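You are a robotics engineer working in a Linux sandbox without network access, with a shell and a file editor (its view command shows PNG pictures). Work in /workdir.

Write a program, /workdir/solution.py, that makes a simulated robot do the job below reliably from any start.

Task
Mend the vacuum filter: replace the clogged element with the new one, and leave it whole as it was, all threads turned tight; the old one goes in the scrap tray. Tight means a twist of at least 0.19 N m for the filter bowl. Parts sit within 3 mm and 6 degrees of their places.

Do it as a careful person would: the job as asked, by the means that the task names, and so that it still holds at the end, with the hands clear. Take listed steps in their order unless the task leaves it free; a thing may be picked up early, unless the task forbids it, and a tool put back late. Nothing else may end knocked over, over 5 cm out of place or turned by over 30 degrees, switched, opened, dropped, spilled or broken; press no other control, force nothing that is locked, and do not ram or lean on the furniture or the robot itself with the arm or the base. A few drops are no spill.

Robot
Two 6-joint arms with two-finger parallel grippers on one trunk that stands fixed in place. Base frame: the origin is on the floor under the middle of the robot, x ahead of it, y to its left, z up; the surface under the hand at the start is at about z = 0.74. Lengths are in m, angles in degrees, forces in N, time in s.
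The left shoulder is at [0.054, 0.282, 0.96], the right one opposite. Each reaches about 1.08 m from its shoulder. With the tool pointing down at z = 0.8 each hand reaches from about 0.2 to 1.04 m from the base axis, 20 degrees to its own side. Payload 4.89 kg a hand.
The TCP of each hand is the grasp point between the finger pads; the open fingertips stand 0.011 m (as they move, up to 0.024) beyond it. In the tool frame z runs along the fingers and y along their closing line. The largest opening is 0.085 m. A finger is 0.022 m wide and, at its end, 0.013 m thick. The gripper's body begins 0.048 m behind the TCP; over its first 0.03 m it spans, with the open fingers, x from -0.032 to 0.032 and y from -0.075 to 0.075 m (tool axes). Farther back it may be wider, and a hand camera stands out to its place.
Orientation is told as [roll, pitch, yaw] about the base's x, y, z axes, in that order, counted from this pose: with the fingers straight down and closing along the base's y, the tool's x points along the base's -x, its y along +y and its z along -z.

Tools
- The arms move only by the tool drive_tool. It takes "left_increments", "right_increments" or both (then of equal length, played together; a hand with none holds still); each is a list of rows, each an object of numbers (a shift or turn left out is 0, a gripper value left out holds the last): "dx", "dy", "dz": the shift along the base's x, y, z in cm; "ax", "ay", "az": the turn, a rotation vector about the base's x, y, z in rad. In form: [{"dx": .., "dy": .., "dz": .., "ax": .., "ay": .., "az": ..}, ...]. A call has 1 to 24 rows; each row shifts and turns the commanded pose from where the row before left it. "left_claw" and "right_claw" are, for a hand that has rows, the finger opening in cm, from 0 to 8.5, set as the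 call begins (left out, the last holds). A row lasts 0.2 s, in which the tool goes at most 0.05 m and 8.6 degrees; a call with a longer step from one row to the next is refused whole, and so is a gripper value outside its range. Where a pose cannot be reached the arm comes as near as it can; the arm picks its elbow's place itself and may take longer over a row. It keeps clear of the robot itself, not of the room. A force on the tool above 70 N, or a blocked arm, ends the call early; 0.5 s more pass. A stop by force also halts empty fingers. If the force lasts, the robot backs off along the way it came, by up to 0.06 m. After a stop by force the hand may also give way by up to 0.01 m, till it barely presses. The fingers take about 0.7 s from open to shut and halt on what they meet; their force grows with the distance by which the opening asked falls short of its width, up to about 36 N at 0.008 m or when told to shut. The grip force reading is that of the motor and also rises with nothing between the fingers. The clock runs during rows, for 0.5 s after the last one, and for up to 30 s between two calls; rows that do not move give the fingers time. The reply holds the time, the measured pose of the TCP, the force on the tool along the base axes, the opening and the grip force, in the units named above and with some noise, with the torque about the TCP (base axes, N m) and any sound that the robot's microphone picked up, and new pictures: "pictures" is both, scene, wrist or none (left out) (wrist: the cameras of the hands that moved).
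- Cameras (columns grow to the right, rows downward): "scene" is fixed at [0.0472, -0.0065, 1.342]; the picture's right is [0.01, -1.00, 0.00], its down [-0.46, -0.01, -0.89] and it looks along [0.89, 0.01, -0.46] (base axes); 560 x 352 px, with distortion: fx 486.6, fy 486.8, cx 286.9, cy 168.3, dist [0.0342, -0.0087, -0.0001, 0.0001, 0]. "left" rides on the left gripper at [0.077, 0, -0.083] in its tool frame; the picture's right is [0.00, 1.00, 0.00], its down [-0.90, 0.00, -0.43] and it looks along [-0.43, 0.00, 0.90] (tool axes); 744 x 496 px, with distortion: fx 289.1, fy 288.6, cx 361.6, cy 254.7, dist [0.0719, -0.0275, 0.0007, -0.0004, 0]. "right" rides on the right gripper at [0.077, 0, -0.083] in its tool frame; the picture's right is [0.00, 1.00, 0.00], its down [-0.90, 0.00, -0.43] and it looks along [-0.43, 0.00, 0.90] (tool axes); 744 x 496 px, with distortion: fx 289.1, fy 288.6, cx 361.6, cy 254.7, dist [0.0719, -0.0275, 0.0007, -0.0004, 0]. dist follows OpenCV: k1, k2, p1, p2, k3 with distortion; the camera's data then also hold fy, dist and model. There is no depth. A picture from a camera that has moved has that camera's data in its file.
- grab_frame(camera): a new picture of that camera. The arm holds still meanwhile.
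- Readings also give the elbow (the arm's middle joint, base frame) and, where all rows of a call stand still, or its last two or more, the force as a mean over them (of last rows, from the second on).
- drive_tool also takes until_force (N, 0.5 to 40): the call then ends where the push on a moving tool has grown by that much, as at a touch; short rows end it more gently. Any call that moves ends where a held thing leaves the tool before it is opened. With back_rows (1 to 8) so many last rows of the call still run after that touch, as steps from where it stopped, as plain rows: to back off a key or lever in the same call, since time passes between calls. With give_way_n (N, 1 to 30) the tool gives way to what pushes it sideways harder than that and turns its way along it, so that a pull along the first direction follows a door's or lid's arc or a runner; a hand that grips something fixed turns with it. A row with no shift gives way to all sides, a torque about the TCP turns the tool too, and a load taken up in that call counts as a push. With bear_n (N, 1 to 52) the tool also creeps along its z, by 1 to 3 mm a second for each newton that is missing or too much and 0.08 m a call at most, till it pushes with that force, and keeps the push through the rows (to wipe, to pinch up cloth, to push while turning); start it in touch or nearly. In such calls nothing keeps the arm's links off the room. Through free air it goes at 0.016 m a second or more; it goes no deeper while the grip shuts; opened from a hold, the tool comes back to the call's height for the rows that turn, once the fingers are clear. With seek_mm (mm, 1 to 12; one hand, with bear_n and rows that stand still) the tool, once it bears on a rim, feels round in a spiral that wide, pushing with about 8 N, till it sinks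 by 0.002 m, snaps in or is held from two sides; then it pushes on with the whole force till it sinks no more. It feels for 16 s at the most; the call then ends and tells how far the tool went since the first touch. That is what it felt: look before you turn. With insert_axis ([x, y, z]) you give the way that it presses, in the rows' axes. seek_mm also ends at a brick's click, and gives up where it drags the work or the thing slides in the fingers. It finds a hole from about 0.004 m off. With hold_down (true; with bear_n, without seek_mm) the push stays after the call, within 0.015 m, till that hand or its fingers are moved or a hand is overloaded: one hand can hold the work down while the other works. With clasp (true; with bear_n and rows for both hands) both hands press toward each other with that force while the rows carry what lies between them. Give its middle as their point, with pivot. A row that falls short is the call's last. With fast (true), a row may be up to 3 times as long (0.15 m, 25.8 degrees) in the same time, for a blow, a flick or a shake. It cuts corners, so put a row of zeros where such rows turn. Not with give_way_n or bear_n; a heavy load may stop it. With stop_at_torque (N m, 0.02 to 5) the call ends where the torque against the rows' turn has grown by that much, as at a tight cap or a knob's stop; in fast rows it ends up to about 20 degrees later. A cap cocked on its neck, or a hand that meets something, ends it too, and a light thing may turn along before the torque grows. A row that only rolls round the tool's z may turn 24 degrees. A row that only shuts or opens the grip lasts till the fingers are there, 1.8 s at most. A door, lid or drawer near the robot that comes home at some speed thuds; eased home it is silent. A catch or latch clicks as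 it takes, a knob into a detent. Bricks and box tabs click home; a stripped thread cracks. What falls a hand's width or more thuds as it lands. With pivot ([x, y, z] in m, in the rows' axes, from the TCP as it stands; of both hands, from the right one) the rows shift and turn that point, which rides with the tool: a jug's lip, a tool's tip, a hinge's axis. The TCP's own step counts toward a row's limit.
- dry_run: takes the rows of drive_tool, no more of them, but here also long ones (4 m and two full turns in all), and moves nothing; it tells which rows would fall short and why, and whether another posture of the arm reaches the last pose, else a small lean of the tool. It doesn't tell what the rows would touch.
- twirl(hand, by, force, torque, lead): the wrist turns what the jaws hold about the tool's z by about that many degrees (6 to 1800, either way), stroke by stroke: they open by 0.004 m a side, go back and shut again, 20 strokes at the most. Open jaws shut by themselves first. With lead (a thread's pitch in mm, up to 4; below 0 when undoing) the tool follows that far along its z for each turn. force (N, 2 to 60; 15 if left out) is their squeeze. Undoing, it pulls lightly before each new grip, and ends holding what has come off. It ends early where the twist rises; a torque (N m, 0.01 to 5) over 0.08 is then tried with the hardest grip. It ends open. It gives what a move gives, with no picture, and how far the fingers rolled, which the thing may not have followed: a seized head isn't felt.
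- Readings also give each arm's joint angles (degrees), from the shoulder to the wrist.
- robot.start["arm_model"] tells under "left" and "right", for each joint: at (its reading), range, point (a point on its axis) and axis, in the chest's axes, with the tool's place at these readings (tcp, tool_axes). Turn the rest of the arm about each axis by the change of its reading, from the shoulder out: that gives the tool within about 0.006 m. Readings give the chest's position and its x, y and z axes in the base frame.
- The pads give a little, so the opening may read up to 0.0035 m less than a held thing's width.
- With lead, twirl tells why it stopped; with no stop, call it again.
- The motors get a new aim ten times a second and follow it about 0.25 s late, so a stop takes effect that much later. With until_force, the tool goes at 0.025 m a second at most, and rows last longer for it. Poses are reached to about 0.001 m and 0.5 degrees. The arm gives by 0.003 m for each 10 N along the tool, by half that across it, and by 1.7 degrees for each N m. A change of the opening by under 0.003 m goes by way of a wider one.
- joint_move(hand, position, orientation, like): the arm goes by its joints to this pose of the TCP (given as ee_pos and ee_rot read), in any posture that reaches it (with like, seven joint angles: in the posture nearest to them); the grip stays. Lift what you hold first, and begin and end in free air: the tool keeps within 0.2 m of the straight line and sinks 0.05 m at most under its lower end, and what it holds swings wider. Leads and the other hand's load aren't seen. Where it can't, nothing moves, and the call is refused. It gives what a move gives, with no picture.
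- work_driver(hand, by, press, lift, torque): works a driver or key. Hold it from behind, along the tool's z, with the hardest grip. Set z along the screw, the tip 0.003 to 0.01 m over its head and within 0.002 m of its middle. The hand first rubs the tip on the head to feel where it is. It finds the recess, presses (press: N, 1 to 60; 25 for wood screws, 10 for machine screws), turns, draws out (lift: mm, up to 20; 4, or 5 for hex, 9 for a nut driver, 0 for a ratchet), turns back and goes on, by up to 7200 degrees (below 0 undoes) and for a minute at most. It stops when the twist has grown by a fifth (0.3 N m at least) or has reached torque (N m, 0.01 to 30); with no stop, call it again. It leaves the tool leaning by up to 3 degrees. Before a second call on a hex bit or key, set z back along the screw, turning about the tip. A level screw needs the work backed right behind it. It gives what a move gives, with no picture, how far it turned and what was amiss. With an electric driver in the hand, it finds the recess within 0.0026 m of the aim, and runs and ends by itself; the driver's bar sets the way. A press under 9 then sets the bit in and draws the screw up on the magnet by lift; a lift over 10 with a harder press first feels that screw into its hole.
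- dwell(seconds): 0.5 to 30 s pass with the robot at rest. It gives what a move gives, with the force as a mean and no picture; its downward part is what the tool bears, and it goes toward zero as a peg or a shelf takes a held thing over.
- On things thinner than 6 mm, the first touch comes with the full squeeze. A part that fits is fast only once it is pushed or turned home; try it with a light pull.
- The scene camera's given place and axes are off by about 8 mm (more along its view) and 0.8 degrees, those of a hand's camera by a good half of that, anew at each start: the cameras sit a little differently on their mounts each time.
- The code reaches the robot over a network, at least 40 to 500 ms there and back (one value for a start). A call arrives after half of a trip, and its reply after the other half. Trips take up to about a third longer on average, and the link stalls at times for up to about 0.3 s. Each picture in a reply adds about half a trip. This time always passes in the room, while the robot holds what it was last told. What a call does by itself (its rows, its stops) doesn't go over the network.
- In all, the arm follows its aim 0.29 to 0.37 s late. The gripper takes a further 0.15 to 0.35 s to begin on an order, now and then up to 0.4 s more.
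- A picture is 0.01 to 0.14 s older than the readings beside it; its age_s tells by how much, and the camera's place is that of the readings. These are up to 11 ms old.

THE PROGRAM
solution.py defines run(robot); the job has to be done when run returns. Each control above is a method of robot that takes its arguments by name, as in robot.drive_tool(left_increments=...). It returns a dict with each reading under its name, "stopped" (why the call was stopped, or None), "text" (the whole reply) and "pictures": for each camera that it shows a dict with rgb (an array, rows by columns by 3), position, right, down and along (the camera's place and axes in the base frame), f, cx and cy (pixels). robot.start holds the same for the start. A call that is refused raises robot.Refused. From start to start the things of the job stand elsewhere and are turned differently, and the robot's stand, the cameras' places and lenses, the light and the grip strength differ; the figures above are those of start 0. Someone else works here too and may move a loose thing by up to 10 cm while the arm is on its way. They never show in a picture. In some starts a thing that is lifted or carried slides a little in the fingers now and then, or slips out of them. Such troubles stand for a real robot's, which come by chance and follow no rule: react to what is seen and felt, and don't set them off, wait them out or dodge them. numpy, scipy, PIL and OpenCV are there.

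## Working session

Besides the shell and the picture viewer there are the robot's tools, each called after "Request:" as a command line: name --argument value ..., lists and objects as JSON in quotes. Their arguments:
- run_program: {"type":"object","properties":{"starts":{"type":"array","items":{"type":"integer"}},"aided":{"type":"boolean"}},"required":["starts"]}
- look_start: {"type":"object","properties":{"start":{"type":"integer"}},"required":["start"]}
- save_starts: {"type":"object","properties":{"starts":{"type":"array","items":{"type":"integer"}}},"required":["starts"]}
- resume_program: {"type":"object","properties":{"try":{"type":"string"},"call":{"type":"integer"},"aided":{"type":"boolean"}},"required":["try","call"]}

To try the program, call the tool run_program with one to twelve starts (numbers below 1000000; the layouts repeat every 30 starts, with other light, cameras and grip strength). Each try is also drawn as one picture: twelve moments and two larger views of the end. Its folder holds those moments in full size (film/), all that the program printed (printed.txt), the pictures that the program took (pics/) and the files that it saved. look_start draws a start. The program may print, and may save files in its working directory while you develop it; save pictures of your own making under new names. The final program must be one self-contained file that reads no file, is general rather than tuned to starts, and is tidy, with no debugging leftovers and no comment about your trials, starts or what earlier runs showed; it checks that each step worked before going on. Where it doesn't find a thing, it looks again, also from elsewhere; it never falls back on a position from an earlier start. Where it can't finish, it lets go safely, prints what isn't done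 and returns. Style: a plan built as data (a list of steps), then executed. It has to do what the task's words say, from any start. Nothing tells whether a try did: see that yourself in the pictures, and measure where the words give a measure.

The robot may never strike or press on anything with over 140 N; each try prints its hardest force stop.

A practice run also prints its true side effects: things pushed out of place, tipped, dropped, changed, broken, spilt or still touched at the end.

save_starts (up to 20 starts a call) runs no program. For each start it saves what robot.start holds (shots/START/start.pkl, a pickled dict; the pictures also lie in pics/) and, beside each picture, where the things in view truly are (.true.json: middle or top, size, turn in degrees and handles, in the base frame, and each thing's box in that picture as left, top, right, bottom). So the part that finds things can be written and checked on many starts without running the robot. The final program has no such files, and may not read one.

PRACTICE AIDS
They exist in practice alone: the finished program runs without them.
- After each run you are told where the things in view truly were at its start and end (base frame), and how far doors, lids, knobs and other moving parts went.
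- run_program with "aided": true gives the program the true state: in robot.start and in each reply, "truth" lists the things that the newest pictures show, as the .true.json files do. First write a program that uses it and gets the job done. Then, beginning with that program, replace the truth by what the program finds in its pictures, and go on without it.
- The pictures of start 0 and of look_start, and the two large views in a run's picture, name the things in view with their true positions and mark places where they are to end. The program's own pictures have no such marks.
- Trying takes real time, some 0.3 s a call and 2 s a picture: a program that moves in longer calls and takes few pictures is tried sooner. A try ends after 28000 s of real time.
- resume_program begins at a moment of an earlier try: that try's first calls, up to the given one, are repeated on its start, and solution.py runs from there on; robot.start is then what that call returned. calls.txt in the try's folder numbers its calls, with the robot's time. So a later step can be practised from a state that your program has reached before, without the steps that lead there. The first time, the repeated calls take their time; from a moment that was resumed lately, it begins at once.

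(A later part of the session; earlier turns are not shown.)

```bash
cd /workdir; cut -c1-330 runs/012_start1/log.txt | head -330
```

```text
==== STEP find the filter, the tray and the leaflet
  1 l t=2.8 n=10 {'left_claw': 8.5} p=[0.4184, 0.449, 1.0999] r=[0.0, 0.1, 0.0] F=[1.4, -0.1, -0.6] M=[-0.02, -0.03, 0.0] gap=0.0853
  2 r t=6.0 n=12 {'right_claw': 8.5} p=[0.4184, -0.4504, 1.1014] r=[0.1, -0.1, -0.1] F=[0.2, -0.5, 0.7] M=[0.01, 0.03, -0.03] gap=0.0856
  3 r t=9.6 n=14  p=[0.448, -0.1029, 1.1023] r=[0.0, -0.1, -0.1] F=[0.0, -0.2, -0.1] M=[0.03, 0.01, 0.0] gap=0.0856
  4 VIEW v001
   * find_site 0.6s ('filter', [0.386, -0.003, -3.921], 0.7)
  5 r t=12.3 n=5  p=[0.379, -0.1036, 1.1003] r=[0.0, 0.0, -3.8] F=[-0.3, 0.1, -0.3] M=[-0.01, -0.01, 0.0] gap=0.0856
  6 VIEW v002
  7 r t=15.2 n=9  p=[0.393, 0.0973, 1.1018] r=[0.0, 0.1, -3.8] F=[1.0, -0.3, 0.6] M=[-0.01, 0.0, -0.02] gap=0.0856
  8 VIEW v003
   * find_site 0.6s ('tray', [0.365, 0.229, -1.285], 0.89)
   * find_site 1.4s ('leaflet', [0.575, 0.003, 8.556], 0.99)
   * find_site 0.2s ('tray', [0.365, 0.229, -1.283], 0.89)
>> calibrate [<<run_path>.View object at 0x7f6c691f5550>, <<run_path>.View object at 0x7f6c691b74d0>, <<run_path>.View object at 0x7f6c691b7610>]
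   * choose 1.6s (28, [0.386, -0.003, 0.897, -88.921, 0.0], 0.085, 'awk', 0.0)
  10 r t=21.9 n=13 {'right_claw': 8.5} p=[0.3847, -0.0018, 0.8963] r=[0.0, 0.3, 81.0] F=[0.5, 0.0, 0.2] M=[0.02, 0.02, 0.01] gap=0.0856
  11 VIEW v004
  12 r t=24.9 n=9 {'right_claw': 8.5} p=[0.3867, -0.0041, 0.8959] r=[0.0, 0.1, 26.0] F=[-0.5, 0.1, 0.3] M=[0.01, -0.01, -0.02] gap=0.0856
  13 VIEW v005
  14 r t=28.0 n=10 {'right_claw': 8.5} p=[0.3863, -0.0041, 0.8961] r=[-0.3, -0.1, -33.9] F=[0.2, 0.5, 0.2] M=[0.0, 0.02, 0.01] gap=0.0856
  15 VIEW v006
  16 r t=30.9 n=9 {'right_claw': 8.5} p=[0.3865, -0.004, 0.8956] r=[0.2, 0.1, -88.9] F=[-0.5, -0.3, -0.7] M=[-0.04, 0.01, -0.03] gap=0.0856
  17 VIEW v007
   * fit_mount 0.4s ([0.3843, -0.0003, -0.0117], [1.2, -0.4, 0.1, -1.3, -12.7, 3.7], ([0.385, 0.0, 0.808], 'tilt', 0, 'yaw', -90.0))
   * find_site 0.1s ('tray', [0.363, 0.237, 2.034], 0.88)
   * likely_poses 3.7s ('the new element', 7325, [([0.335, -0.188, 0.766], 0, 0.83), ([0.763, -0.484, 0.755], 90, 0.65), ([0.809, 0.623, 0.755], 90, 0.63), ([0.809, 0.624, 0.755], 90, 0.62)])
==== STEP unscrew the bowl and stand it aside
   * choose 1.6s (28, [0.386, -0.003, 0.922, 44.988, 0.0], 0.085, 'awk', 0.0)
  19 r t=38.3 n=8 {'right_claw': 8.5} p=[0.3882, -0.0043, 0.9224] r=[0.2, 0.2, -44.7] F=[0.7, -0.2, -0.4] M=[0.01, -0.01, 0.01] gap=0.0856
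  20 VIEW v008
  21 r t=42.2 n=14 {'right_claw': 8.5} p=[0.3868, -0.0031, 0.9219] r=[0.1, 0.2, 44.9] F=[0.7, -0.7, -0.6] M=[0.01, 0.0, -0.02] gap=0.0856
  22 VIEW v009
   * find_site 0.1s ('tray', [0.367, 0.221, -3.562], 0.63)
   * likely_poses 0.4s ('the bowl', 121, [([0.387, -0.001, 0.817], 0, 0.65), ([0.396, 0.007, 0.81], 90, 0.32), ([0.382, 0.009, 0.81], 90, 0.32), ([0.363, 0.02, 0.81], 90, 0.31)])
   * measure 0.9s ('the bowl', [0.3864, -0.0007, 0.817], [0.0, 0.0, 1.0], 'tilt', 0, 'fit', 0.55, 'brown', False, 'TRUE', ([0.385, 0.0, 0.817], 'tilt', 0, 'yaw', -90.0))
>> unscrew
  23 r t=48.5 n=19 {'right_claw': 8.5} p=[0.3857, -0.0015, 0.8911] r=[-0.2, 0.2, -90.0] F=[0.5, -0.1, -0.4] M=[0.05, -0.02, -0.03] gap=0.0856
  24 r t=51.9 n=2 {'until_force': 5} p=[0.3848, 0.0005, 0.8245] r=[-0.2, 0.2, -90.0] F=[-0.3, -0.1, -0.4] M=[0.03, -0.02, -0.03] gap=0.0856
  25 r t=54.3 n=2 {'right_claw': 0.0} p=[0.3849, 0.0005, 0.8246] r=[-0.2, 0.2, -90.0] F=[-0.3, -0.3, 0.7] M=[-0.02, 0.01, 0.03] gap=0.053
  26 r t=59.5 n=22  p=[0.3841, -0.0005, 0.8268] r=[-0.2, 0.1, 90.1] F=[1.4, 2.5, 1.7] M=[-0.02, 0.04, -0.05] gap=0.053
  27 r t=60.6 n=1 {'until_force': 6} p=[0.3841, -0.0005, 0.8268] r=[-0.2, 0.1, 90.1] F=[0.4, 0.5, -1.6] M=[0.02, 0.03, 0.05] gap=0.053
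      TEXT ["stopped in row 1 (right hand): the force on the tool changed by as much as was asked; the commanded pose now lies on the row's line, as far along as the tool got"]
  28 r t=62.0 n=1 {'right_claw': 7.300000000000001} p=[0.3847, -0.0011, 0.8259] r=[-0.2, 0.1, 90.1] F=[0.7, -0.3, 1.3] M=[0.04, -0.02, 0.01] gap=0.0736
  29 r t=67.2 n=22  p=[0.3852, -0.0009, 0.8261] r=[0.0, 0.2, -90.1] F=[0.4, 0.5, 0.5] M=[-0.04, 0.02, 0.01] gap=0.0736
  30 r t=69.4 n=2 {'right_claw': 0.0} p=[0.3854, -0.0011, 0.8256] r=[0.0, 0.2, -90.0] F=[-0.1, 0.4, 0.0] M=[0.01, 0.04, 0.01] gap=0.0533
  31 r t=74.6 n=22  p=[0.3847, -0.0001, 0.8274] r=[-0.1, 0.1, 90.1] F=[1.5, 2.7, -4.4] M=[0.0, 0.02, -0.04] gap=0.0533
  32 r t=75.7 n=1 {'until_force': 6} p=[0.3847, -0.0001, 0.8274] r=[-0.1, 0.0, 90.3] F=[-0.1, -0.1, 0.4] M=[0.02, 0.03, -0.02] gap=0.0533
      TEXT ["stopped in row 1 (right hand): the force on the tool changed by as much as was asked; the commanded pose now lies on the row's line, as far along as the tool got"]
  33 r t=77.3 n=1 {'right_claw': 7.300000000000001} p=[0.3846, 0.0001, 0.8279] r=[-0.1, 0.0, 90.3] F=[0.1, 0.4, -0.1] M=[0.01, 0.01, 0.02] gap=0.0736
  34 r t=82.5 n=22  p=[0.3843, 0.0016, 0.8273] r=[0.0, 0.2, -89.8] F=[0.5, 0.1, -0.1] M=[-0.01, 0.01, -0.01] gap=0.0736
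  35 r t=85.0 n=2 {'right_claw': 0.0} p=[0.384, 0.0016, 0.8274] r=[-0.1, 0.2, -89.7] F=[-2.7, 2.4, 0.3] M=[-0.03, -0.03, -0.05] gap=0.0531
  36 r t=90.2 n=22  p=[0.3849, -0.0, 0.829] r=[0.0, 0.2, 90.0] F=[2.2, -1.2, -3.0] M=[0.04, 0.04, -0.02] gap=0.0531
  37 r t=91.3 n=1 {'until_force': 6} p=[0.3849, -0.0, 0.829] r=[0.0, 0.2, 90.1] F=[0.0, -0.9, -0.4] M=[-0.04, 0.01, 0.0] gap=0.0531
      TEXT ["stopped in row 1 (right hand): the force on the tool changed by as much as was asked; the commanded pose now lies on the row's line, as far along as the tool got"]
  38 r t=92.6 n=1 {'right_claw': 7.300000000000001} p=[0.3849, -0.0, 0.8291] r=[0.0, 0.2, 90.1] F=[-0.3, 0.1, 0.2] M=[0.01, -0.01, 0.0] gap=0.0735
  39 r t=97.8 n=22  p=[0.3865, -0.001, 0.8296] r=[-0.2, 0.1, -90.2] F=[-1.0, 0.5, 0.2] M=[-0.02, -0.03, 0.0] gap=0.0735
  40 r t=100.3 n=2 {'right_claw': 0.0} p=[0.3865, -0.001, 0.8297] r=[-0.2, 0.1, -90.1] F=[0.6, -0.9, 0.4] M=[-0.01, -0.01, -0.02] gap=0.0532
  41 r t=105.5 n=22  p=[0.3854, 0.0001, 0.8319] r=[-0.1, 0.0, 89.8] F=[0.4, 1.3, 5.2] M=[-0.05, 0.05, -0.04] gap=0.0532
  42 r t=106.6 n=1 {'until_force': 6} p=[0.3854, 0.0001, 0.8319] r=[-0.2, 0.0, 89.9] F=[0.4, 0.1, -0.2] M=[0.02, 0.01, 0.01] gap=0.0532
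      TEXT ["stopped in row 1 (right hand): the force on the tool changed by as much as was asked; the commanded pose now lies on the row's line, as far along as the tool got"]
  43 r t=108.0 n=1 {'right_claw': 7.300000000000001} p=[0.3833, -0.0001, 0.8323] r=[-0.2, 0.0, 89.9] F=[0.4, 0.1, 0.5] M=[-0.01, 0.03, 0.01] gap=0.0735
  44 r t=113.2 n=22  p=[0.3855, 0.0001, 0.8315] r=[0.0, 0.2, -89.7] F=[-0.2, -0.2, -0.3] M=[0.01, 0.0, -0.02] gap=0.0735
  45 r t=115.4 n=2 {'right_claw': 0.0} p=[0.3852, 0.0002, 0.8316] r=[-0.1, 0.2, -89.7] F=[0.7, 1.3, -0.3] M=[0.01, 0.0, -0.06] gap=0.0532
  46 r t=120.6 n=22  p=[0.3846, -0.0009, 0.8325] r=[-0.2, 0.1, 90.1] F=[0.1, -1.0, 5.9] M=[-0.02, 0.03, -0.04] gap=0.0532
  47 r t=121.8 n=1 {'until_force': 6} p=[0.3846, -0.0009, 0.8325] r=[-0.1, 0.1, 90.1] F=[0.7, 0.2, -0.5] M=[0.01, -0.02, -0.03] gap=0.0532
      TEXT ["stopped in row 1 (right hand): the force on the tool changed by as much as was asked; the commanded pose now lies on the row's line, as far along as the tool got"]
  48 r t=123.2 n=1 {'right_claw': 7.300000000000001} p=[0.3845, -0.0009, 0.8325] r=[-0.1, 0.1, 90.1] F=[-0.1, -0.3, -0.6] M=[-0.04, 0.01, -0.02] gap=0.0735
  49 r t=128.6 n=22  p=[0.3845, -0.0009, 0.8326] r=[-0.1, 0.0, -90.0] F=[0.8, 0.6, 0.5] M=[-0.05, 0.0, 0.01] gap=0.0735
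  50 r t=131.0 n=2 {'right_claw': 0.0} p=[0.3846, -0.0009, 0.8329] r=[-0.1, 0.0, -90.0] F=[0.2, -0.3, -0.9] M=[0.0, -0.02, 0.04] gap=0.0531
  51 r t=136.2 n=22  p=[0.3849, 0.0007, 0.8347] r=[-0.1, 0.1, 90.1] F=[0.9, 2.0, 4.8] M=[-0.07, 0.06, -0.03] gap=0.0531
  52 r t=137.4 n=1 {'until_force': 6} p=[0.3849, 0.0007, 0.8347] r=[-0.1, 0.0, 90.1] F=[0.2, -0.8, 0.0] M=[0.0, 0.02, 0.03] gap=0.0531
      TEXT ["stopped in row 1 (right hand): the force on the tool changed by as much as was asked; the commanded pose now lies on the row's line, as far along as the tool got"]
  53 r t=138.7 n=1 {'right_claw': 7.300000000000001} p=[0.3847, -0.0016, 0.8343] r=[-0.1, -0.1, 90.1] F=[0.4, -0.3, 0.2] M=[0.0, -0.01, 0.01] gap=0.0737
  54 r t=143.9 n=22  p=[0.3853, -0.0016, 0.833] r=[0.1, 0.0, -90.0] F=[0.5, -0.1, 0.8] M=[0.02, -0.02, -0.02] gap=0.0737
  55 r t=146.3 n=2 {'right_claw': 0.0} p=[0.3856, -0.0016, 0.8332] r=[0.2, 0.0, -89.9] F=[0.3, -1.4, 0.0] M=[-0.03, -0.02, -0.01] gap=0.0534
  56 r t=151.6 n=22  p=[0.3849, 0.0002, 0.834] r=[0.2, 0.0, 90.1] F=[0.0, -0.7, 0.2] M=[0.01, -0.01, -0.07] gap=0.0534
  57 r t=152.8 n=1 {'until_force': 6} p=[0.3851, -0.0, 0.8463] r=[0.2, 0.0, 90.0] F=[-0.2, -0.2, -0.3] M=[0.03, 0.02, -0.02] gap=0.0534
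   * hold 0.0s ([0.0, -0.0, 0.007], [0.0, 0.0, -1.0])
>> put aside
  58 r t=154.3 n=3  p=[0.3843, -0.001, 0.9037] r=[0.2, 0.0, 90.0] F=[0.3, 0.2, -0.4] M=[0.0, -0.02, -0.03] gap=0.0534
  59 VIEW v010
   * find_site 0.1s ('tray', [0.202, 0.082, 17.784], 0.01)
   * choose 4.3s (275, [0.42, -0.16, 0.782, -0.012, 0.0], 0.073, 'awk', 0.0)
  61 r t=162.1 n=17  p=[0.4204, -0.1601, 0.8103] r=[0.1, 0.2, 0.4] F=[0.6, -0.2, -0.1] M=[0.0, 0.01, 0.01] gap=0.0534
  62 r t=164.3 n=3 {'until_force': 4} p=[0.421, -0.1605, 0.7818] r=[0.0, 0.0, 0.4] F=[1.1, 0.5, -0.3] M=[-0.02, -0.01, 0.0] gap=0.0534
      TEXT ["stopped in row 3 (right hand): the force on the tool changed by as much as was asked; the commanded pose now lies on the row's line, as far along as the tool got"]
  63 r t=165.7 n=1 {'right_claw': 7.300000000000001} p=[0.421, -0.1605, 0.7818] r=[0.0, 0.1, -0.1] F=[-0.7, 0.5, 0.2] M=[-0.03, -0.01, 0.02] gap=0.0739
  64 r t=166.9 n=2  p=[0.4196, -0.1598, 0.8591] r=[0.1, 0.0, -0.1] F=[0.8, 0.7, -0.4] M=[0.04, 0.0, 0.01] gap=0.0739
   * choose 0.5s (28, [0.42, -0.16, 0.88, 44.988, 0.0], 0.085, 'awk', 0.0)
  66 r t=170.1 n=8 {'right_claw': 8.5} p=[0.4206, -0.1596, 0.8804] r=[0.1, -0.1, -44.9] F=[-0.5, -0.3, -0.5] M=[0.0, 0.01, 0.0] gap=0.085
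  67 VIEW v011
  68 r t=174.1 n=14 {'right_claw': 8.5} p=[0.4209, -0.16, 0.8804] r=[0.3, 0.0, 45.1] F=[0.1, 0.4, -0.1] M=[0.01, 0.02, 0.02] gap=0.085
  69 VIEW v012
   * find_site 0.2s ('tray', [0.283, 0.099, 14.833], 0.12)
   * likely_poses 0.5s ('the bowl', 121, [([0.42, -0.16, 0.775], 0, 0.76), ([0.427, -0.166, 0.768], 90, 0.3), ([0.421, -0.138, 0.768], 90, 0.3), ([0.418, -0.154, 0.768], 90, 0.29)])
   * measure 1.4s ('the bowl', [0.4202, -0.1599, 0.775], [0.0, 0.0, 1.0], 'tilt', 0, 'fit', 0.66, 'brown', False, 'TRUE', ([0.421, -0.16, 0.775], 'tilt', 0, 'yaw', 0.0))
==== STEP put the clogged element in the scrap tray
   * choose 1.3s (28, [0.386, -0.003, 0.904, -45.012, 0.0], 0.085, 'awk', 0.0)
  71 r t=179.5 n=8 {'right_claw': 8.5} p=[0.3884, -0.0028, 0.9044] r=[0.2, 0.0, 45.0] F=[-0.5, 0.1, 0.6] M=[0.0, 0.0, 0.0] gap=0.085
  72 VIEW v013
  73 r t=183.4 n=14 {'right_claw': 8.5} p=[0.3887, -0.0026, 0.9048] r=[-0.1, 0.1, -44.8] F=[0.6, 0.9, 0.0] M=[-0.01, 0.01, -0.01] gap=0.085
  74 VIEW v014
   * find_site 0.1s ('tray', [0.38, 0.21, -90.95], 0.51)
   * likely_poses 0.3s ('the clogged element', 121, [([0.383, 0.0, 0.808], 0, 0.81), ([0.383, 0.0, 0.808], 0, 0.81), ([0.394, 0.008, 0.797], 90, 0.4), ([0.389, -0.011, 0.797], 90, 0.4)])
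   * measure 0.8s ('the clogged element', [0.384, 0.0004, 0.808], [0.0, 0.0, 1.0], 'tilt', 0, 'fit', 0.75, 'brown', True, 'TRUE', ([0.385, 0.0, 0.808], 'tilt', 0, 'yaw', -90.0))
>> pick the clogged element
   * choose 2.3s (104, [0.384, 0.0, 0.823, -0.012, 0.0], 0.052, 'awk', 0.0)
  76 r t=189.2 n=8 {'right_claw': 5.2} p=[0.3847, 0.0008, 0.8602] r=[-0.2, 0.3, 0.0] F=[0.4, 0.3, 0.2] M=[-0.02, 0.02, -0.02] gap=0.0523
  77 VIEW v015
  78 r t=191.9 n=1 {'until_force': 5} p=[0.3825, -0.0008, 0.8222] r=[-0.2, 0.3, -0.1] F=[0.8, -0.1, 0.6] M=[0.03, -0.01, 0.01] gap=0.0523
  79 r t=193.6 n=2 {'right_claw': 0.0} p=[0.3824, -0.0008, 0.8222] r=[-0.2, 0.3, -0.1] F=[-0.3, -0.3, 0.9] M=[0.02, 0.05, 0.01] gap=0.0301
   * hold 0.0s ([-0.0016, 0.0, 0.0142], [0.01, -0.0, -1.0])
>> put tray
  80 r t=195.0 n=3  p=[0.3835, 0.0016, 0.8655] r=[-0.2, 0.3, -0.1] F=[-0.3, -0.3, 0.6] M=[0.0, -0.03, 0.01] gap=0.0301
  81 VIEW v016
   * find_site 0.1s ('tray', [0.369, 0.209, -1.422], 0.4)
   * choose 2.1s (99, [0.365, 0.221, 0.784, -0.012, 0.0], 0.046, 'awk', 0.0)
  83 r t=201.3 n=19  p=[0.3657, 0.2189, 0.8138] r=[0.1, 0.0, 0.0] F=[0.6, -0.7, -0.3] M=[0.01, 0.0, 0.01] gap=0.0301
  84 VIEW v017
   * find_site 0.1s ('tray', [0.357, 0.238, 3.833], 0.4)
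   * choose 2.0s (99, [0.365, 0.221, 0.784, -0.012, 0.0], 0.046, 'awk', 0.0)
  86 r t=204.7 n=4  p=[0.3658, 0.2209, 0.8127] r=[0.1, 0.0, 0.0] F=[-0.2, 0.1, 0.3] M=[0.0, 0.02, 0.02] gap=0.0301
  87 r t=206.8 n=3 {'until_force': 4} p=[0.3652, 0.2214, 0.7846] r=[0.1, 0.0, 0.0] F=[0.3, -0.2, 1.7] M=[-0.04, -0.02, 0.03] gap=0.0301
      TEXT ["stopped in row 3 (right hand): the force on the tool changed by as much as was asked; the commanded pose now lies on the row's line, as far along as the tool got"]
  88 r t=208.3 n=1 {'right_claw': 4.6} p=[0.3652, 0.2213, 0.7846] r=[0.1, 0.0, 0.0] F=[-0.5, -0.7, 0.5] M=[0.0, -0.02, -0.02] gap=0.0461
  89 r t=209.5 n=2  p=[0.3673, 0.2225, 0.8611] r=[0.2, -0.1, 0.0] F=[-0.2, 0.3, 0.4] M=[-0.03, -0.02, -0.01] gap=0.0461
   * choose 0.7s (28, [0.367, 0.221, 0.866, 44.988, 0.0], 0.085, 'awk', 0.0)
  91 r t=213.1 n=8 {'right_claw': 8.5} p=[0.3659, 0.2214, 0.866] r=[0.0, -0.1, -44.8] F=[0.1, -0.2, -0.1] M=[0.01, 0.03, 0.02] gap=0.0848
  92 VIEW v018
  93 r t=217.0 n=14 {'right_claw': 8.5} p=[0.3675, 0.221, 0.8681] r=[0.1, -0.1, 45.1] F=[0.6, -0.8, 0.6] M=[0.01, -0.01, 0.0] gap=0.0848
  94 VIEW v019
   * find_site 0.2s ('tray', [0.367, 0.233, -0.807], 0.91)
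   * likely_poses 0.3s ('the clogged element', 121, [([0.366, 0.221, 0.77], 0, 0.82), ([0.368, 0.219, 0.759], 90, 0.32), ([0.366, 0.211, 0.759], 90, 0.31), ([0.364, 0.22, 0.759], 90, 0.26)])
   * measure 1.0s ('the clogged element', [0.3671, 0.221, 0.7653], [-0.01, -0.0, 1.0], 'tilt', 0, 'fit', 0.75, 'brown', True, 'TRUE', ([0.366, 0.221, 0.77], 'tilt', 0, 'yaw', -90.0))
==== STEP seat the new element
   * choose 1.1s (28, [0.335, -0.188, 0.862, -45.012, 0.0], 0.085, 'awk', 0.0)
  96 r t=223.5 n=16 {'right_claw': 8.5} p=[0.3346, -0.1907, 0.8626] r=[0.2, -0.1, 45.0] F=[0.3, 0.0, -0.3] M=[0.0, 0.01, -0.01] gap=0.0848
  97 VIEW v020
  98 r t=227.4 n=14 {'right_claw': 8.5} p=[0.3351, -0.1869, 0.8616] r=[0.0, -0.1, -45.0] F=[-1.4, -0.6, -0.4] M=[-0.03, -0.04, 0.03] gap=0.0848
  99 VIEW v021
   * find_site 0.2s ('tray', [0.286, 0.059, -82.673], 0.01)
   * likely_poses 0.2s ('the new element', 121, [([0.334, -0.189, 0.766], 0, 0.83), ([0.334, -0.189, 0.766], 0, 0.83), ([0.339, -0.194, 0.755], 90, 0.42), ([0.334, -0.2, 0.755], 90, 0.39)])
   * measure 0.7s ('the new element', [0.3359, -0.1894, 0.7605], [0.02, 0.0, 1.0], 'tilt', 1, 'fit', 0.79, 'brown', False, 'TRUE', ([0.335, -0.189, 0.766], 'tilt', 0, 'yaw', -168.0))
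>> pick the new element
   * choose 2.1s (104, [0.336, -0.189, 0.776, -0.012, 0.0], 0.052, 'awk', 0.0)
< truncated lines 146-173 >
...n=8 {'right_claw': 8.5} p=[0.3421, -0.1402, 0.863] r=[0.0, 0.1, 44.8] F=[-0.1, -0.1, -0.3] M=[0.05, 0.02, -0.01] gap=0.0852
  120 VIEW v024
  121 r t=278.3 n=14 {'right_claw': 8.5} p=[0.3424, -0.1399, 0.8631] r=[0.0, -0.1, -45.3] F=[0.3, 0.0, 0.5] M=[0.01, 0.0, 0.0] gap=0.0852
  122 VIEW v025
   * find_site 0.1s ('tray', [0.298, 0.046, 41.702], 0.02)
   * likely_poses 0.3s ('the new element', 121, [([0.339, -0.14, 0.766], 0, 0.87), ([0.339, -0.138, 0.755], 90, 0.39), ([0.348, -0.149, 0.755], 90, 0.36), ([0.338, -0.143, 0.755], 90, 0.34)])
   * measure 0.8s ('the new element', [0.3386, -0.1394, 0.766], [-0.0, 0.0, 1.0], 'tilt', 0, 'fit', 0.83, 'brown', False, 'TRUE', ([0.34, -0.14, 0.766], 'tilt', 0, 'yaw', -167.0))
>> pick the new element
   * choose 2.1s (104, [0.339, -0.139, 0.781, -0.012, 0.0], 0.052, 'awk', 0.0)
  124 r t=284.1 n=8 {'right_claw': 5.2} p=[0.3398, -0.1393, 0.8602] r=[0.0, -0.2, 0.0] F=[0.0, -0.7, 0.4] M=[0.03, 0.01, 0.0] gap=0.0524
  125 VIEW v026
  126 r t=288.3 n=2 {'until_force': 5} p=[0.3379, -0.1396, 0.7807] r=[0.0, -0.2, 0.0] F=[0.0, 0.0, 0.3] M=[-0.04, 0.01, -0.05] gap=0.0524
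  127 r t=290.1 n=2 {'right_claw': 0.0} p=[0.338, -0.1397, 0.7788] r=[0.0, -0.2, 0.0] F=[0.2, 0.5, -0.5] M=[-0.02, 0.01, -0.04] gap=0.0294
   * hold 0.0s ([-0.0003, 0.0, 0.0128], [-0.0, 0.0, -1.0])
>> put seat
  128 r t=291.3 n=2  p=[0.3387, -0.1395, 0.8081] r=[0.0, -0.2, 0.0] F=[-0.8, -0.2, -0.8] M=[0.0, -0.01, -0.04] gap=0.0294
   * choose 0.4s (11, [0.384, -0.0, 0.821, -0.012, -0.2], 0.046, 'awk', np.float64(14.9))
  130 r t=295.2 n=14  p=[0.3845, 0.0005, 0.863] r=[0.1, -0.2, 0.0] F=[1.0, -0.5, 0.4] M=[0.01, 0.02, 0.02] gap=0.0294
  131 r t=297.3 n=3 {'until_force': 4} p=[0.3862, -0.0007, 0.8393] r=[0.1, -0.2, 0.0] F=[-0.4, 0.1, 0.2] M=[0.03, -0.01, 0.03] gap=0.0294
      TEXT ["stopped in row 2 (right hand): the force on the tool changed by as much as was asked; the commanded pose now lies on the row's line, as far along as the tool got"]
  132 r t=316.1 n=1 {'bear_n': 14, 'seek_mm': 5, 'insert_axis': [0, 0, -1]} p=[0.3828, -0.0, 0.8216] r=[-1.0, -2.4, -0.7] F=[10.4, -2.3, 6.3] M=[-0.05, -0.23, -0.01] gap=0.0286
      TEXT ['the right tool went since the first touch: [-0.0022, 0.0005, -0.0008]']
  133 r t=317.9 n=1 {'right_claw': 4.6} p=[0.3829, -0.0, 0.8216] r=[-1.0, -2.6, -0.8] F=[-1.4, -0.1, 0.4] M=[0.0, 0.0, -0.01] gap=0.0458
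  134 r t=319.0 n=2  p=[0.3776, -0.0004, 0.8814] r=[-1.0, -1.8, -0.8] F=[0.2, -0.1, 0.2] M=[-0.03, 0.0, 0.03] gap=0.0466
   * choose 0.7s (28, [0.384, -0.0, 0.904, -45.012, 0.0], 0.085, 'awk', 0.0)
  136 r t=322.6 n=8 {'right_claw': 8.5} p=[0.3799, 0.0008, 0.9022] r=[-0.8, -1.5, 44.1] F=[0.2, -0.5, 0.3] M=[0.01, 0.01, 0.0] gap=0.0851
  137 VIEW v027
  138 r t=326.5 n=14 {'right_claw': 8.5} p=[0.3817, -0.0003, 0.9014] r=[-0.8, -1.7, -45.6] F=[0.2, 0.3, -0.1] M=[0.01, 0.01, -0.02] gap=0.0851
  139 VIEW v028
   * find_site 0.2s ('tray', [0.362, 0.227, 3.261], 0.54)
   * likely_poses 0.3s ('the new element', 121, [([0.384, -0.0, 0.808], 0, 0.72), ([0.398, -0.013, 0.797], 90, 0.46), ([0.399, -0.003, 0.797], 90, 0.4), ([0.393, 0.008, 0.797], 90, 0.39)])
   * measure 0.9s ('the new element', [0.384, -0.0003, 0.808], [0.0, 0.0, 1.0], 'tilt', 0, 'fit', 0.64, 'brown', False, 'TRUE', ([0.385, 0.0, 0.808], 'tilt', 0, 'yaw', -166.0))
==== STEP put the bowl back on its neck
   * choose 1.1s (28, [0.42, -0.16, 0.88, 44.988, 0.0], 0.085, 'awk', 0.0)
  141 r t=331.1 n=8 {'right_claw': 8.5} p=[0.4168, -0.1576, 0.8791] r=[-0.8, -1.7, -45.6] F=[0.2, -0.3, 0.3] M=[0.01, -0.01, 0.01] gap=0.0851
  142 VIEW v029
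  143 r t=334.9 n=14 {'right_claw': 8.5} p=[0.4186, -0.1593, 0.8775] r=[-0.8, -1.7, 44.0] F=[-1.0, 0.7, 0.7] M=[-0.03, -0.01, 0.03] gap=0.0851
  144 VIEW v030
   * find_site 0.1s ('tray', [0.388, 0.147, -73.665], 0.1)
   * likely_poses 0.5s ('the bowl', 121, [([0.419, -0.161, 0.775], 0, 0.82), ([0.425, -0.156, 0.768], 90, 0.3), ([0.426, -0.168, 0.768], 90, 0.3), ([0.421, -0.139, 0.768], 90, 0.29)])
   * measure 1.4s ('the bowl', [0.4194, -0.1607, 0.775], [0.0, 0.0, 1.0], 'tilt', 0, 'fit', 0.76, 'brown', False, 'TRUE', ([0.421, -0.16, 0.775], 'tilt', 0, 'yaw', 0.0))
>> pick the bowl
   * choose 2.2s (104, [0.419, -0.161, 0.782, -0.012, 0.0], 0.079, 'awk', 0.0)
  146 r t=341.3 n=8 {'right_claw': 7.9} p=[0.4183, -0.1583, 0.8602] r=[-0.8, -1.6, -0.6] F=[1.0, 0.1, 0.5] M=[0.01, 0.0, 0.0] gap=0.0791
  147 VIEW v031
  148 r t=345.6 n=2 {'until_force': 5} p=[0.4168, -0.1604, 0.7789] r=[-0.8, -1.5, -0.6] F=[0.2, -0.6, -0.5] M=[-0.05, -0.01, 0.0] gap=0.0791
  149 r t=348.2 n=2 {'right_claw': 0.0} p=[0.4167, -0.1604, 0.7791] r=[-0.8, -1.5, -0.5] F=[0.2, -0.2, -0.6] M=[0.01, -0.02, -0.01] gap=0.0535
   * hold 0.0s ([-0.0027, 0.0, 0.0042], [-0.03, -0.0, -1.0])
>> put seat
  150 r t=349.4 n=2  p=[0.4183, -0.1594, 0.8082] r=[-0.8, -1.5, -0.6] F=[0.4, -0.6, -0.3] M=[0.02, 0.02, 0.03] gap=0.0535
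   * choose 0.5s (11, [0.382, -0.0, 0.83, -0.012, -1.5], 0.073, 'awk', np.float64(44.58))
  152 r t=353.7 n=16  p=[0.3816, 0.0006, 0.9027] r=[-0.9, -2.9, -0.7] F=[-0.7, -0.1, -1.0] M=[-0.01, 0.02, -0.03] gap=0.0535
  153 r t=357.6 n=5 {'until_force': 4} p=[0.3812, 0.0006, 0.8303] r=[-0.6, -3.2, -0.8] F=[-3.3, 0.2, -1.3] M=[0.2, -0.14, 0.02] gap=0.0534
      TEXT ["stopped in row 5 (right hand): the force on the tool changed by as much as was asked; the commanded pose now lies on the row's line, as far along as the tool got"]
  154 r t=375.0 n=1 {'bear_n': 8, 'seek_mm': 5, 'insert_axis': [0, 0, -1]} p=[0.3812, 0.0003, 0.8299] r=[0.0, -3.2, 0.7] F=[-2.0, 5.0, 11.4] M=[0.27, 0.09, -0.04] gap=0.0534
      TEXT ['the right tool went since the first touch: [0.0, -0.0003, -0.0004]']
  155 r t=376.8 n=1 {'right_claw': 7.300000000000001} p=[0.3812, 0.0003, 0.8299] r=[0.0, -3.2, 0.7] F=[-0.2, 0.3, -0.2] M=[-0.03, 0.02, 0.01] gap=0.0735
  156 r t=378.0 n=2  p=[0.3785, -0.0015, 0.9032] r=[-0.3, -3.0, 0.7] F=[0.1, 0.4, 0.4] M=[0.02, -0.01, -0.03] gap=0.0735
   * choose 0.7s (28, [0.384, -0.0, 0.931, 44.988, 0.0], 0.085, 'awk', 0.0)
  158 r t=381.2 n=8 {'right_claw': 8.5} p=[0.3844, -0.0022, 0.9277] r=[-0.3, -1.4, -44.3] F=[-1.1, 0.0, -0.3] M=[-0.01, -0.03, 0.02] gap=0.085
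  159 VIEW v032
  160 r t=385.1 n=14 {'right_claw': 8.5} p=[0.3861, -0.0018, 0.9289] r=[-0.3, -1.4, 45.6] F=[-0.3, 0.5, 0.4] M=[0.03, 0.0, -0.04] gap=0.085
  161 VIEW v033
   * find_site 0.1s ('tray', [0.369, 0.22, 0.773], 0.69)
   * likely_poses 0.5s ('the bowl', 121, [([0.386, -0.001, 0.817], 0, 0.52), ([0.379, -0.022, 0.81], 90, 0.41), ([0.38, 0.022, 0.81], 90, 0.39), ([0.38, 0.012, 0.81], 90, 0.32)])
   * measure 1.4s ('the bowl', [0.384, 0.0004, 0.826], [0.0, 0.0, 1.0], 'tilt', 0, 'fit', 0.58, 'brown', False, 'TRUE', ([0.385, 0.0, 0.826], 'tilt', 0, 'yaw', 2.0))
==== STEP screw the bowl tight
   * choose 1.3s (28, [0.384, 0.0, 0.931, -45.012, 0.0], 0.085, 'awk', 0.0)
  163 r t=389.4 n=3 {'right_claw': 8.5} p=[0.3835, -0.0013, 0.9286] r=[-0.4, -1.5, 45.5] F=[0.4, 0.1, 0.4] M=[0.0, -0.01, 0.0] gap=0.085
  164 VIEW v034
  165 r t=393.3 n=14 {'right_claw': 8.5} p=[0.3844, -0.0007, 0.9309] r=[-0.4, -1.4, -44.0] F=[-0.7, 0.5, 0.7] M=[-0.02, -0.03, -0.05] gap=0.085
  166 VIEW v035
   * find_site 0.1s ('tray', [0.365, 0.227, -2.594], 0.66)
   * likely_poses 0.5s ('the bowl', 121, [([0.387, 0.0, 0.817], 0, 0.62), ([0.381, 0.022, 0.81], 90, 0.42), ([0.372, 0.022, 0.81], 90, 0.34), ([0.393, -0.001, 0.81], 90, 0.33)])
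   * measure 1.4s ('the bowl', [0.3774, 0.0041, 0.8203], [-0.34, 0.14, 0.93], 'tilt', 22, 'fit', 0.6, 'brown', False, 'TRUE', ([0.385, 0.0, 0.826], 'tilt', 0, 'yaw', 2.0))
>> pick the bowl
   * choose 1.8s (66, [0.375, 0.005, 0.827, -21.918, 0.0], 0.079, 'awk', 0.0)
  168 r t=399.2 n=7 {'right_claw': 7.9} p=[0.3735, 0.0049, 0.8574] r=[-0.7, -1.3, -21.3] F=[-0.2, -0.2, -0.2] M=[0.04, -0.03, -0.01] gap=0.0792
  169 VIEW v036
  170 r t=401.7 n=1 {'until_force': 5} p=[0.3758, 0.0039, 0.826] r=[-0.6, -1.3, -21.3] F=[0.0, 0.6, 0.4] M=[-0.01, -0.04, -0.02] gap=0.0792
  171 r t=404.1 n=2 {'right_claw': 0.0} p=[0.3758, 0.0041, 0.8262] r=[-0.4, -1.3, -21.3] F=[-1.4, -0.1, 2.7] M=[0.0, 0.03, 0.01] gap=0.0567
   * hold 0.0s ([-0.0012, 0.0, 0.0059], [0.35, -0.0, -0.94])
>> put seat
  172 r t=405.6 n=5  p=[0.3718, 0.0053, 0.8504] r=[-0.6, -0.4, -21.0] F=[-0.2, 0.5, 6.5] M=[-0.06, 0.04, 0.01] gap=0.0518
      TEXT ['stops so far: 1, the hardest at 70 N', 'stopped in row 4 (right hand): the force on the tool passed its limit at 70 N (the readings are from after the stop); the commanded pose is now the measured one']
PRINT Trouble while trying to screw the bowl tight: the right hand was held up: stopped in row 4 (right hand): the force on the tool passed its limit at 70 N (the readings are from after the stop); the commanded pose is now the measured one.
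>> make_safe
>> put aside
  173 r t=407.2 n=4  p=[0.3716, 0.0055, 0.9086] r=[-0.6, -0.3, -21.0] F=[0.9, -0.1, -0.1] M=[-0.01, 0.01, 0.01] gap=0.0489
      TEXT ['stops so far: 1, the hardest at 70 N']
  174 VIEW v037
   * find_site 0.1s ('tray', [0.371, 0.175, 1.894], 0.47)
   * choose 4.2s (275, [0.421, -0.16, 0.781, -0.012, 20.268], 0.073, 'awk', 0.0)
  176 r t=411.7 n=17  p=[0.3719, 0.0057, 0.9085] r=[-0.6, -0.3, -21.0] F=[0.0, 0.3, -0.4] M=[-0.01, -0.03, 0.01] gap=0.0001
      TEXT ['stops so far: 1, the hardest at 70 N', 'stopped in row 1 (right hand): the held thing left the tool; the commanded pose is now the measured one']
  177 r t=413.0 n=1 {'right_claw': 1.41} p=[0.3719, 0.0057, 0.9085] r=[-0.6, -0.3, -21.0] F=[-1.2, 1.0, -0.3] M=[-0.01, -0.01, 0.03] gap=0.014
      TEXT ['stops so far: 1, the hardest at 70 N']
   * choose 0.6s (28, [0.372, 0.005, 1.04, 44.988, 0.0], 0.085, 'awk', 0.0)
  179 r t=416.5 n=7 {'right_claw': 8.5} p=[0.3704, 0.0051, 1.0417] r=[-0.1, 0.1, -45.0] F=[-0.1, -0.5, 0.4] M=[-0.05, 0.03, -0.02] gap=0.0852
      TEXT ['stops so far: 1, the hardest at 70 N']
  180 VIEW v038
  181 r t=420.5 n=14 {'right_claw': 8.5} p=[0.3722, 0.0047, 1.0392] r=[0.1, 0.2, 44.9] F=[-0.8, 0.6, -0.2] M=[0.01, -0.02, -0.02] gap=0.0852
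      TEXT ['stops so far: 1, the hardest at 70 N']
  182 VIEW v039
   * find_site 0.1s ('tray', [0.368, 0.232, -3.981], 1.0)
   * likely_poses 3.4s ('the bowl', 2794, [([0.39, 0.225, 0.772], 90, 0.64), ([0.336, 0.222, 0.772], 90, 0.64), ([0.389, 0.228, 0.772], 90, 0.64), ([0.347, 0.238, 0.772], 90, 0.58)])
   * choose 1.5s (28, [0.39, 0.225, 0.878, -45.012, 0.0], 0.085, 'awk', 0.0)
  184 r t=428.0 n=12 {'right_claw': 8.5} p=[0.3879, 0.2238, 0.8792] r=[0.1, 0.2, 44.8] F=[0.1, -0.8, 0.9] M=[0.01, 0.0, -0.02] gap=0.0852
      TEXT ['stops so far: 1, the hardest at 70 N']
  185 VIEW v040
  186 r t=431.9 n=14 {'right_claw': 8.5} p=[0.3904, 0.225, 0.879] r=[-0.1, 0.1, -45.0] F=[-0.7, -0.6, 0.2] M=[-0.01, -0.01, -0.04] gap=0.0852
      TEXT ['stops so far: 1, the hardest at 70 N']
  187 VIEW v041
   * find_site 0.1s ('tray', [0.367, 0.236, -0.943], 0.94)
   * likely_poses 0.5s ('the bowl', 121, [([0.39, 0.205, 0.772], 90, 0.36), ([0.392, 0.205, 0.772], 90, 0.34), ([0.391, 0.217, 0.772], 90, 0.31), ([0.393, 0.214, 0.772], 90, 0.3)])
   * measure 1.1s ('the bowl', [0.3907, 0.2023, 0.7869], [0.99, -0.17, -0.0], 'tilt', 90, 'fit', 0.32, 'brown', True, 'TRUE', ([0.367, -0.008, 0.837], 'tilt', 41, 'yaw', 3.0))
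   * choose 1.0s (28, [0.336, 0.222, 0.878, 44.988, 0.0], 0.085, 'awk', 0.0)
  189 r t=436.0 n=4 {'right_claw': 8.5} p=[0.334, 0.2225, 0.8767] r=[0.1, 0.1, -45.0] F=[0.6, -0.6, -1.5] M=[0.03, -0.02, -0.02] gap=0.0852
      TEXT ['stops so far: 1, the hardest at 70 N']
  190 VIEW v042
  191 r t=439.9 n=14 {'right_claw': 8.5} p=[0.3369, 0.2222, 0.8777] r=[0.3, 0.1, 45.1] F=[0.1, 0.2, 0.3] M=[0.0, -0.02, 0.02] gap=0.0852
      TEXT ['stops so far: 1, the hardest at 70 N']
  192 VIEW v043
   * find_site 0.2s ('tray', [0.369, 0.234, 1.128], 0.9)
   * likely_poses 0.5s ('the bowl', 121, [([0.341, 0.237, 0.772], 90, 0.35), ([0.357, 0.246, 0.772], 90, 0.33), ([0.336, 0.21, 0.772], 90, 0.32), ([0.336, 0.208, 0.772], 90, 0.31)])
   * measure 1.4s ('the bowl', [0.3556, 0.2454, 0.7725], [-0.09, 1.0, 0.0], 'tilt', 90, 'fit', 0.3, 'brown', True, 'TRUE', ([0.367, -0.008, 0.837], 'tilt', 41, 'yaw', 3.0))
   * choose 1.3s (28, [0.389, 0.228, 0.878, -45.012, 0.0], 0.085, 'awk', 0.0)
  194 r t=444.3 n=4 {'right_claw': 8.5} p=[0.3887, 0.2281, 0.8778] r=[0.3, 0.1, 45.1] F=[-0.5, -0.8, 0.2] M=[0.01, -0.02, 0.0] gap=0.0852
      TEXT ['stops so far: 1, the hardest at 70 N']
  195 VIEW v044
  196 r t=448.2 n=14 {'right_claw': 8.5} p=[0.388, 0.2281, 0.8784] r=[0.0, 0.1, -44.9] F=[-0.7, -0.4, -0.5] M=[0.02, 0.0, -0.03] gap=0.0852
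      TEXT ['stops so far: 1, the hardest at 70 N']
  197 VIEW v045
   * find_site 0.1s ('tray', [0.367, 0.235, -1.665], 0.91)
   * likely_poses 0.4s ('the bowl', 121, [([0.392, 0.204, 0.772], 90, 0.34), ([0.392, 0.205, 0.772], 90, 0.33), ([0.391, 0.253, 0.772], 90, 0.32), ([0.386, 0.235, 0.772], 90, 0.29)])
   * measure 1.1s ('the bowl', [0.3903, 0.203, 0.786], [0.99, -0.14, -0.04], 'tilt', 92, 'fit', 0.3, 'brown', True, 'TRUE', ([0.367, -0.008, 0.837], 'tilt', 41, 'yaw', 3.0))
   * choose 0.9s (28, [0.384, -0.3, 1.04, 44.988, 0.0], 0.085, 'awk', 0.0)
  199 r t=455.5 n=21 {'right_claw': 8.5} p=[0.3862, -0.3018, 1.0408] r=[0.1, 0.1, -44.9] F=[0.1, 0.5, 0.3] M=[0.0, 0.01, -0.03] gap=0.0852
      TEXT ['stops so far: 1, the hardest at 70 N']
  200 VIEW v046
  201 r t=459.4 n=14 {'right_claw': 8.5} p=[0.3856, -0.3009, 1.0379] r=[0.1, 0.1, 44.9] F=[-0.2, -0.1, 0.3] M=[-0.03, -0.01, 0.01] gap=0.0852
      TEXT ['stops so far: 1, the hardest at 70 N']
  202 VIEW v047
   * find_site 0.1s ('tray', [0.251, 0.109, -44.509], 0.14)
   * likely_poses 4.7s ('the bowl', 3231, [([0.773, -0.494, 0.775], 0, 0.59), ([0.771, -0.494, 0.775], 0, 0.58), ([0.777, -0.497, 0.768], 90, 0.51), ([0.73, -0.481, 0.768], 90, 0.51)])
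   * choose 1.9s (28, [0.773, -0.494, 0.88, -45.012, 0.0], 0.085, 'awk', 0.0)
  204 r t=469.4 n=18 {'right_claw': 8.5} p=[0.7706, -0.4957, 0.8806] r=[0.2, 0.1, 44.7] F=[0.4, 1.1, 0.0] M=[-0.03, 0.02, 0.03] gap=0.0852
      TEXT ['stops so far: 1, the hardest at 70 N']
  205 VIEW v048
  206 r t=473.4 n=14 {'right_claw': 8.5} p=[0.7714, -0.4943, 0.8793] r=[0.0, 0.1, -45.0] F=[0.0, -0.1, -0.5] M=[-0.04, -0.02, -0.02] gap=0.0852
      TEXT ['stops so far: 1, the hardest at 70 N']
  207 VIEW v049
   * find_site 0.2s ('tray', [0.247, 0.115, -76.665], 0.0)
   * likely_poses 0.5s ('the bowl', 121, [([0.778, -0.494, 0.775], 0, 0.52), ([0.773, -0.502, 0.775], 0, 0.51), ([0.776, -0.491, 0.768], 90, 0.42), ([0.785, -0.505, 0.768], 90, 0.42)])
   * measure 1.5s ('the bowl', [0.7759, -0.4906, 0.7637], [-0.1, 0.33, 0.94], 'tilt', 20, 'fit', 0.44, 'brown', True, 'TRUE', ([0.367, -0.008, 0.837], 'tilt', 41, 'yaw', 3.0))
   * choose 1.2s (28, [0.771, -0.494, 0.88, 44.988, 0.0], 0.085, 'awk', 0.0)
  209 r t=477.7 n=3 {'right_claw': 8.5} p=[0.7716, -0.4934, 0.8794] r=[0.0, 0.1, -45.0] F=[-0.7, -0.4, -0.7] M=[0.0, 0.01, 0.01] gap=0.0852
      TEXT ['stops so far: 1, the hardest at 70 N']
```

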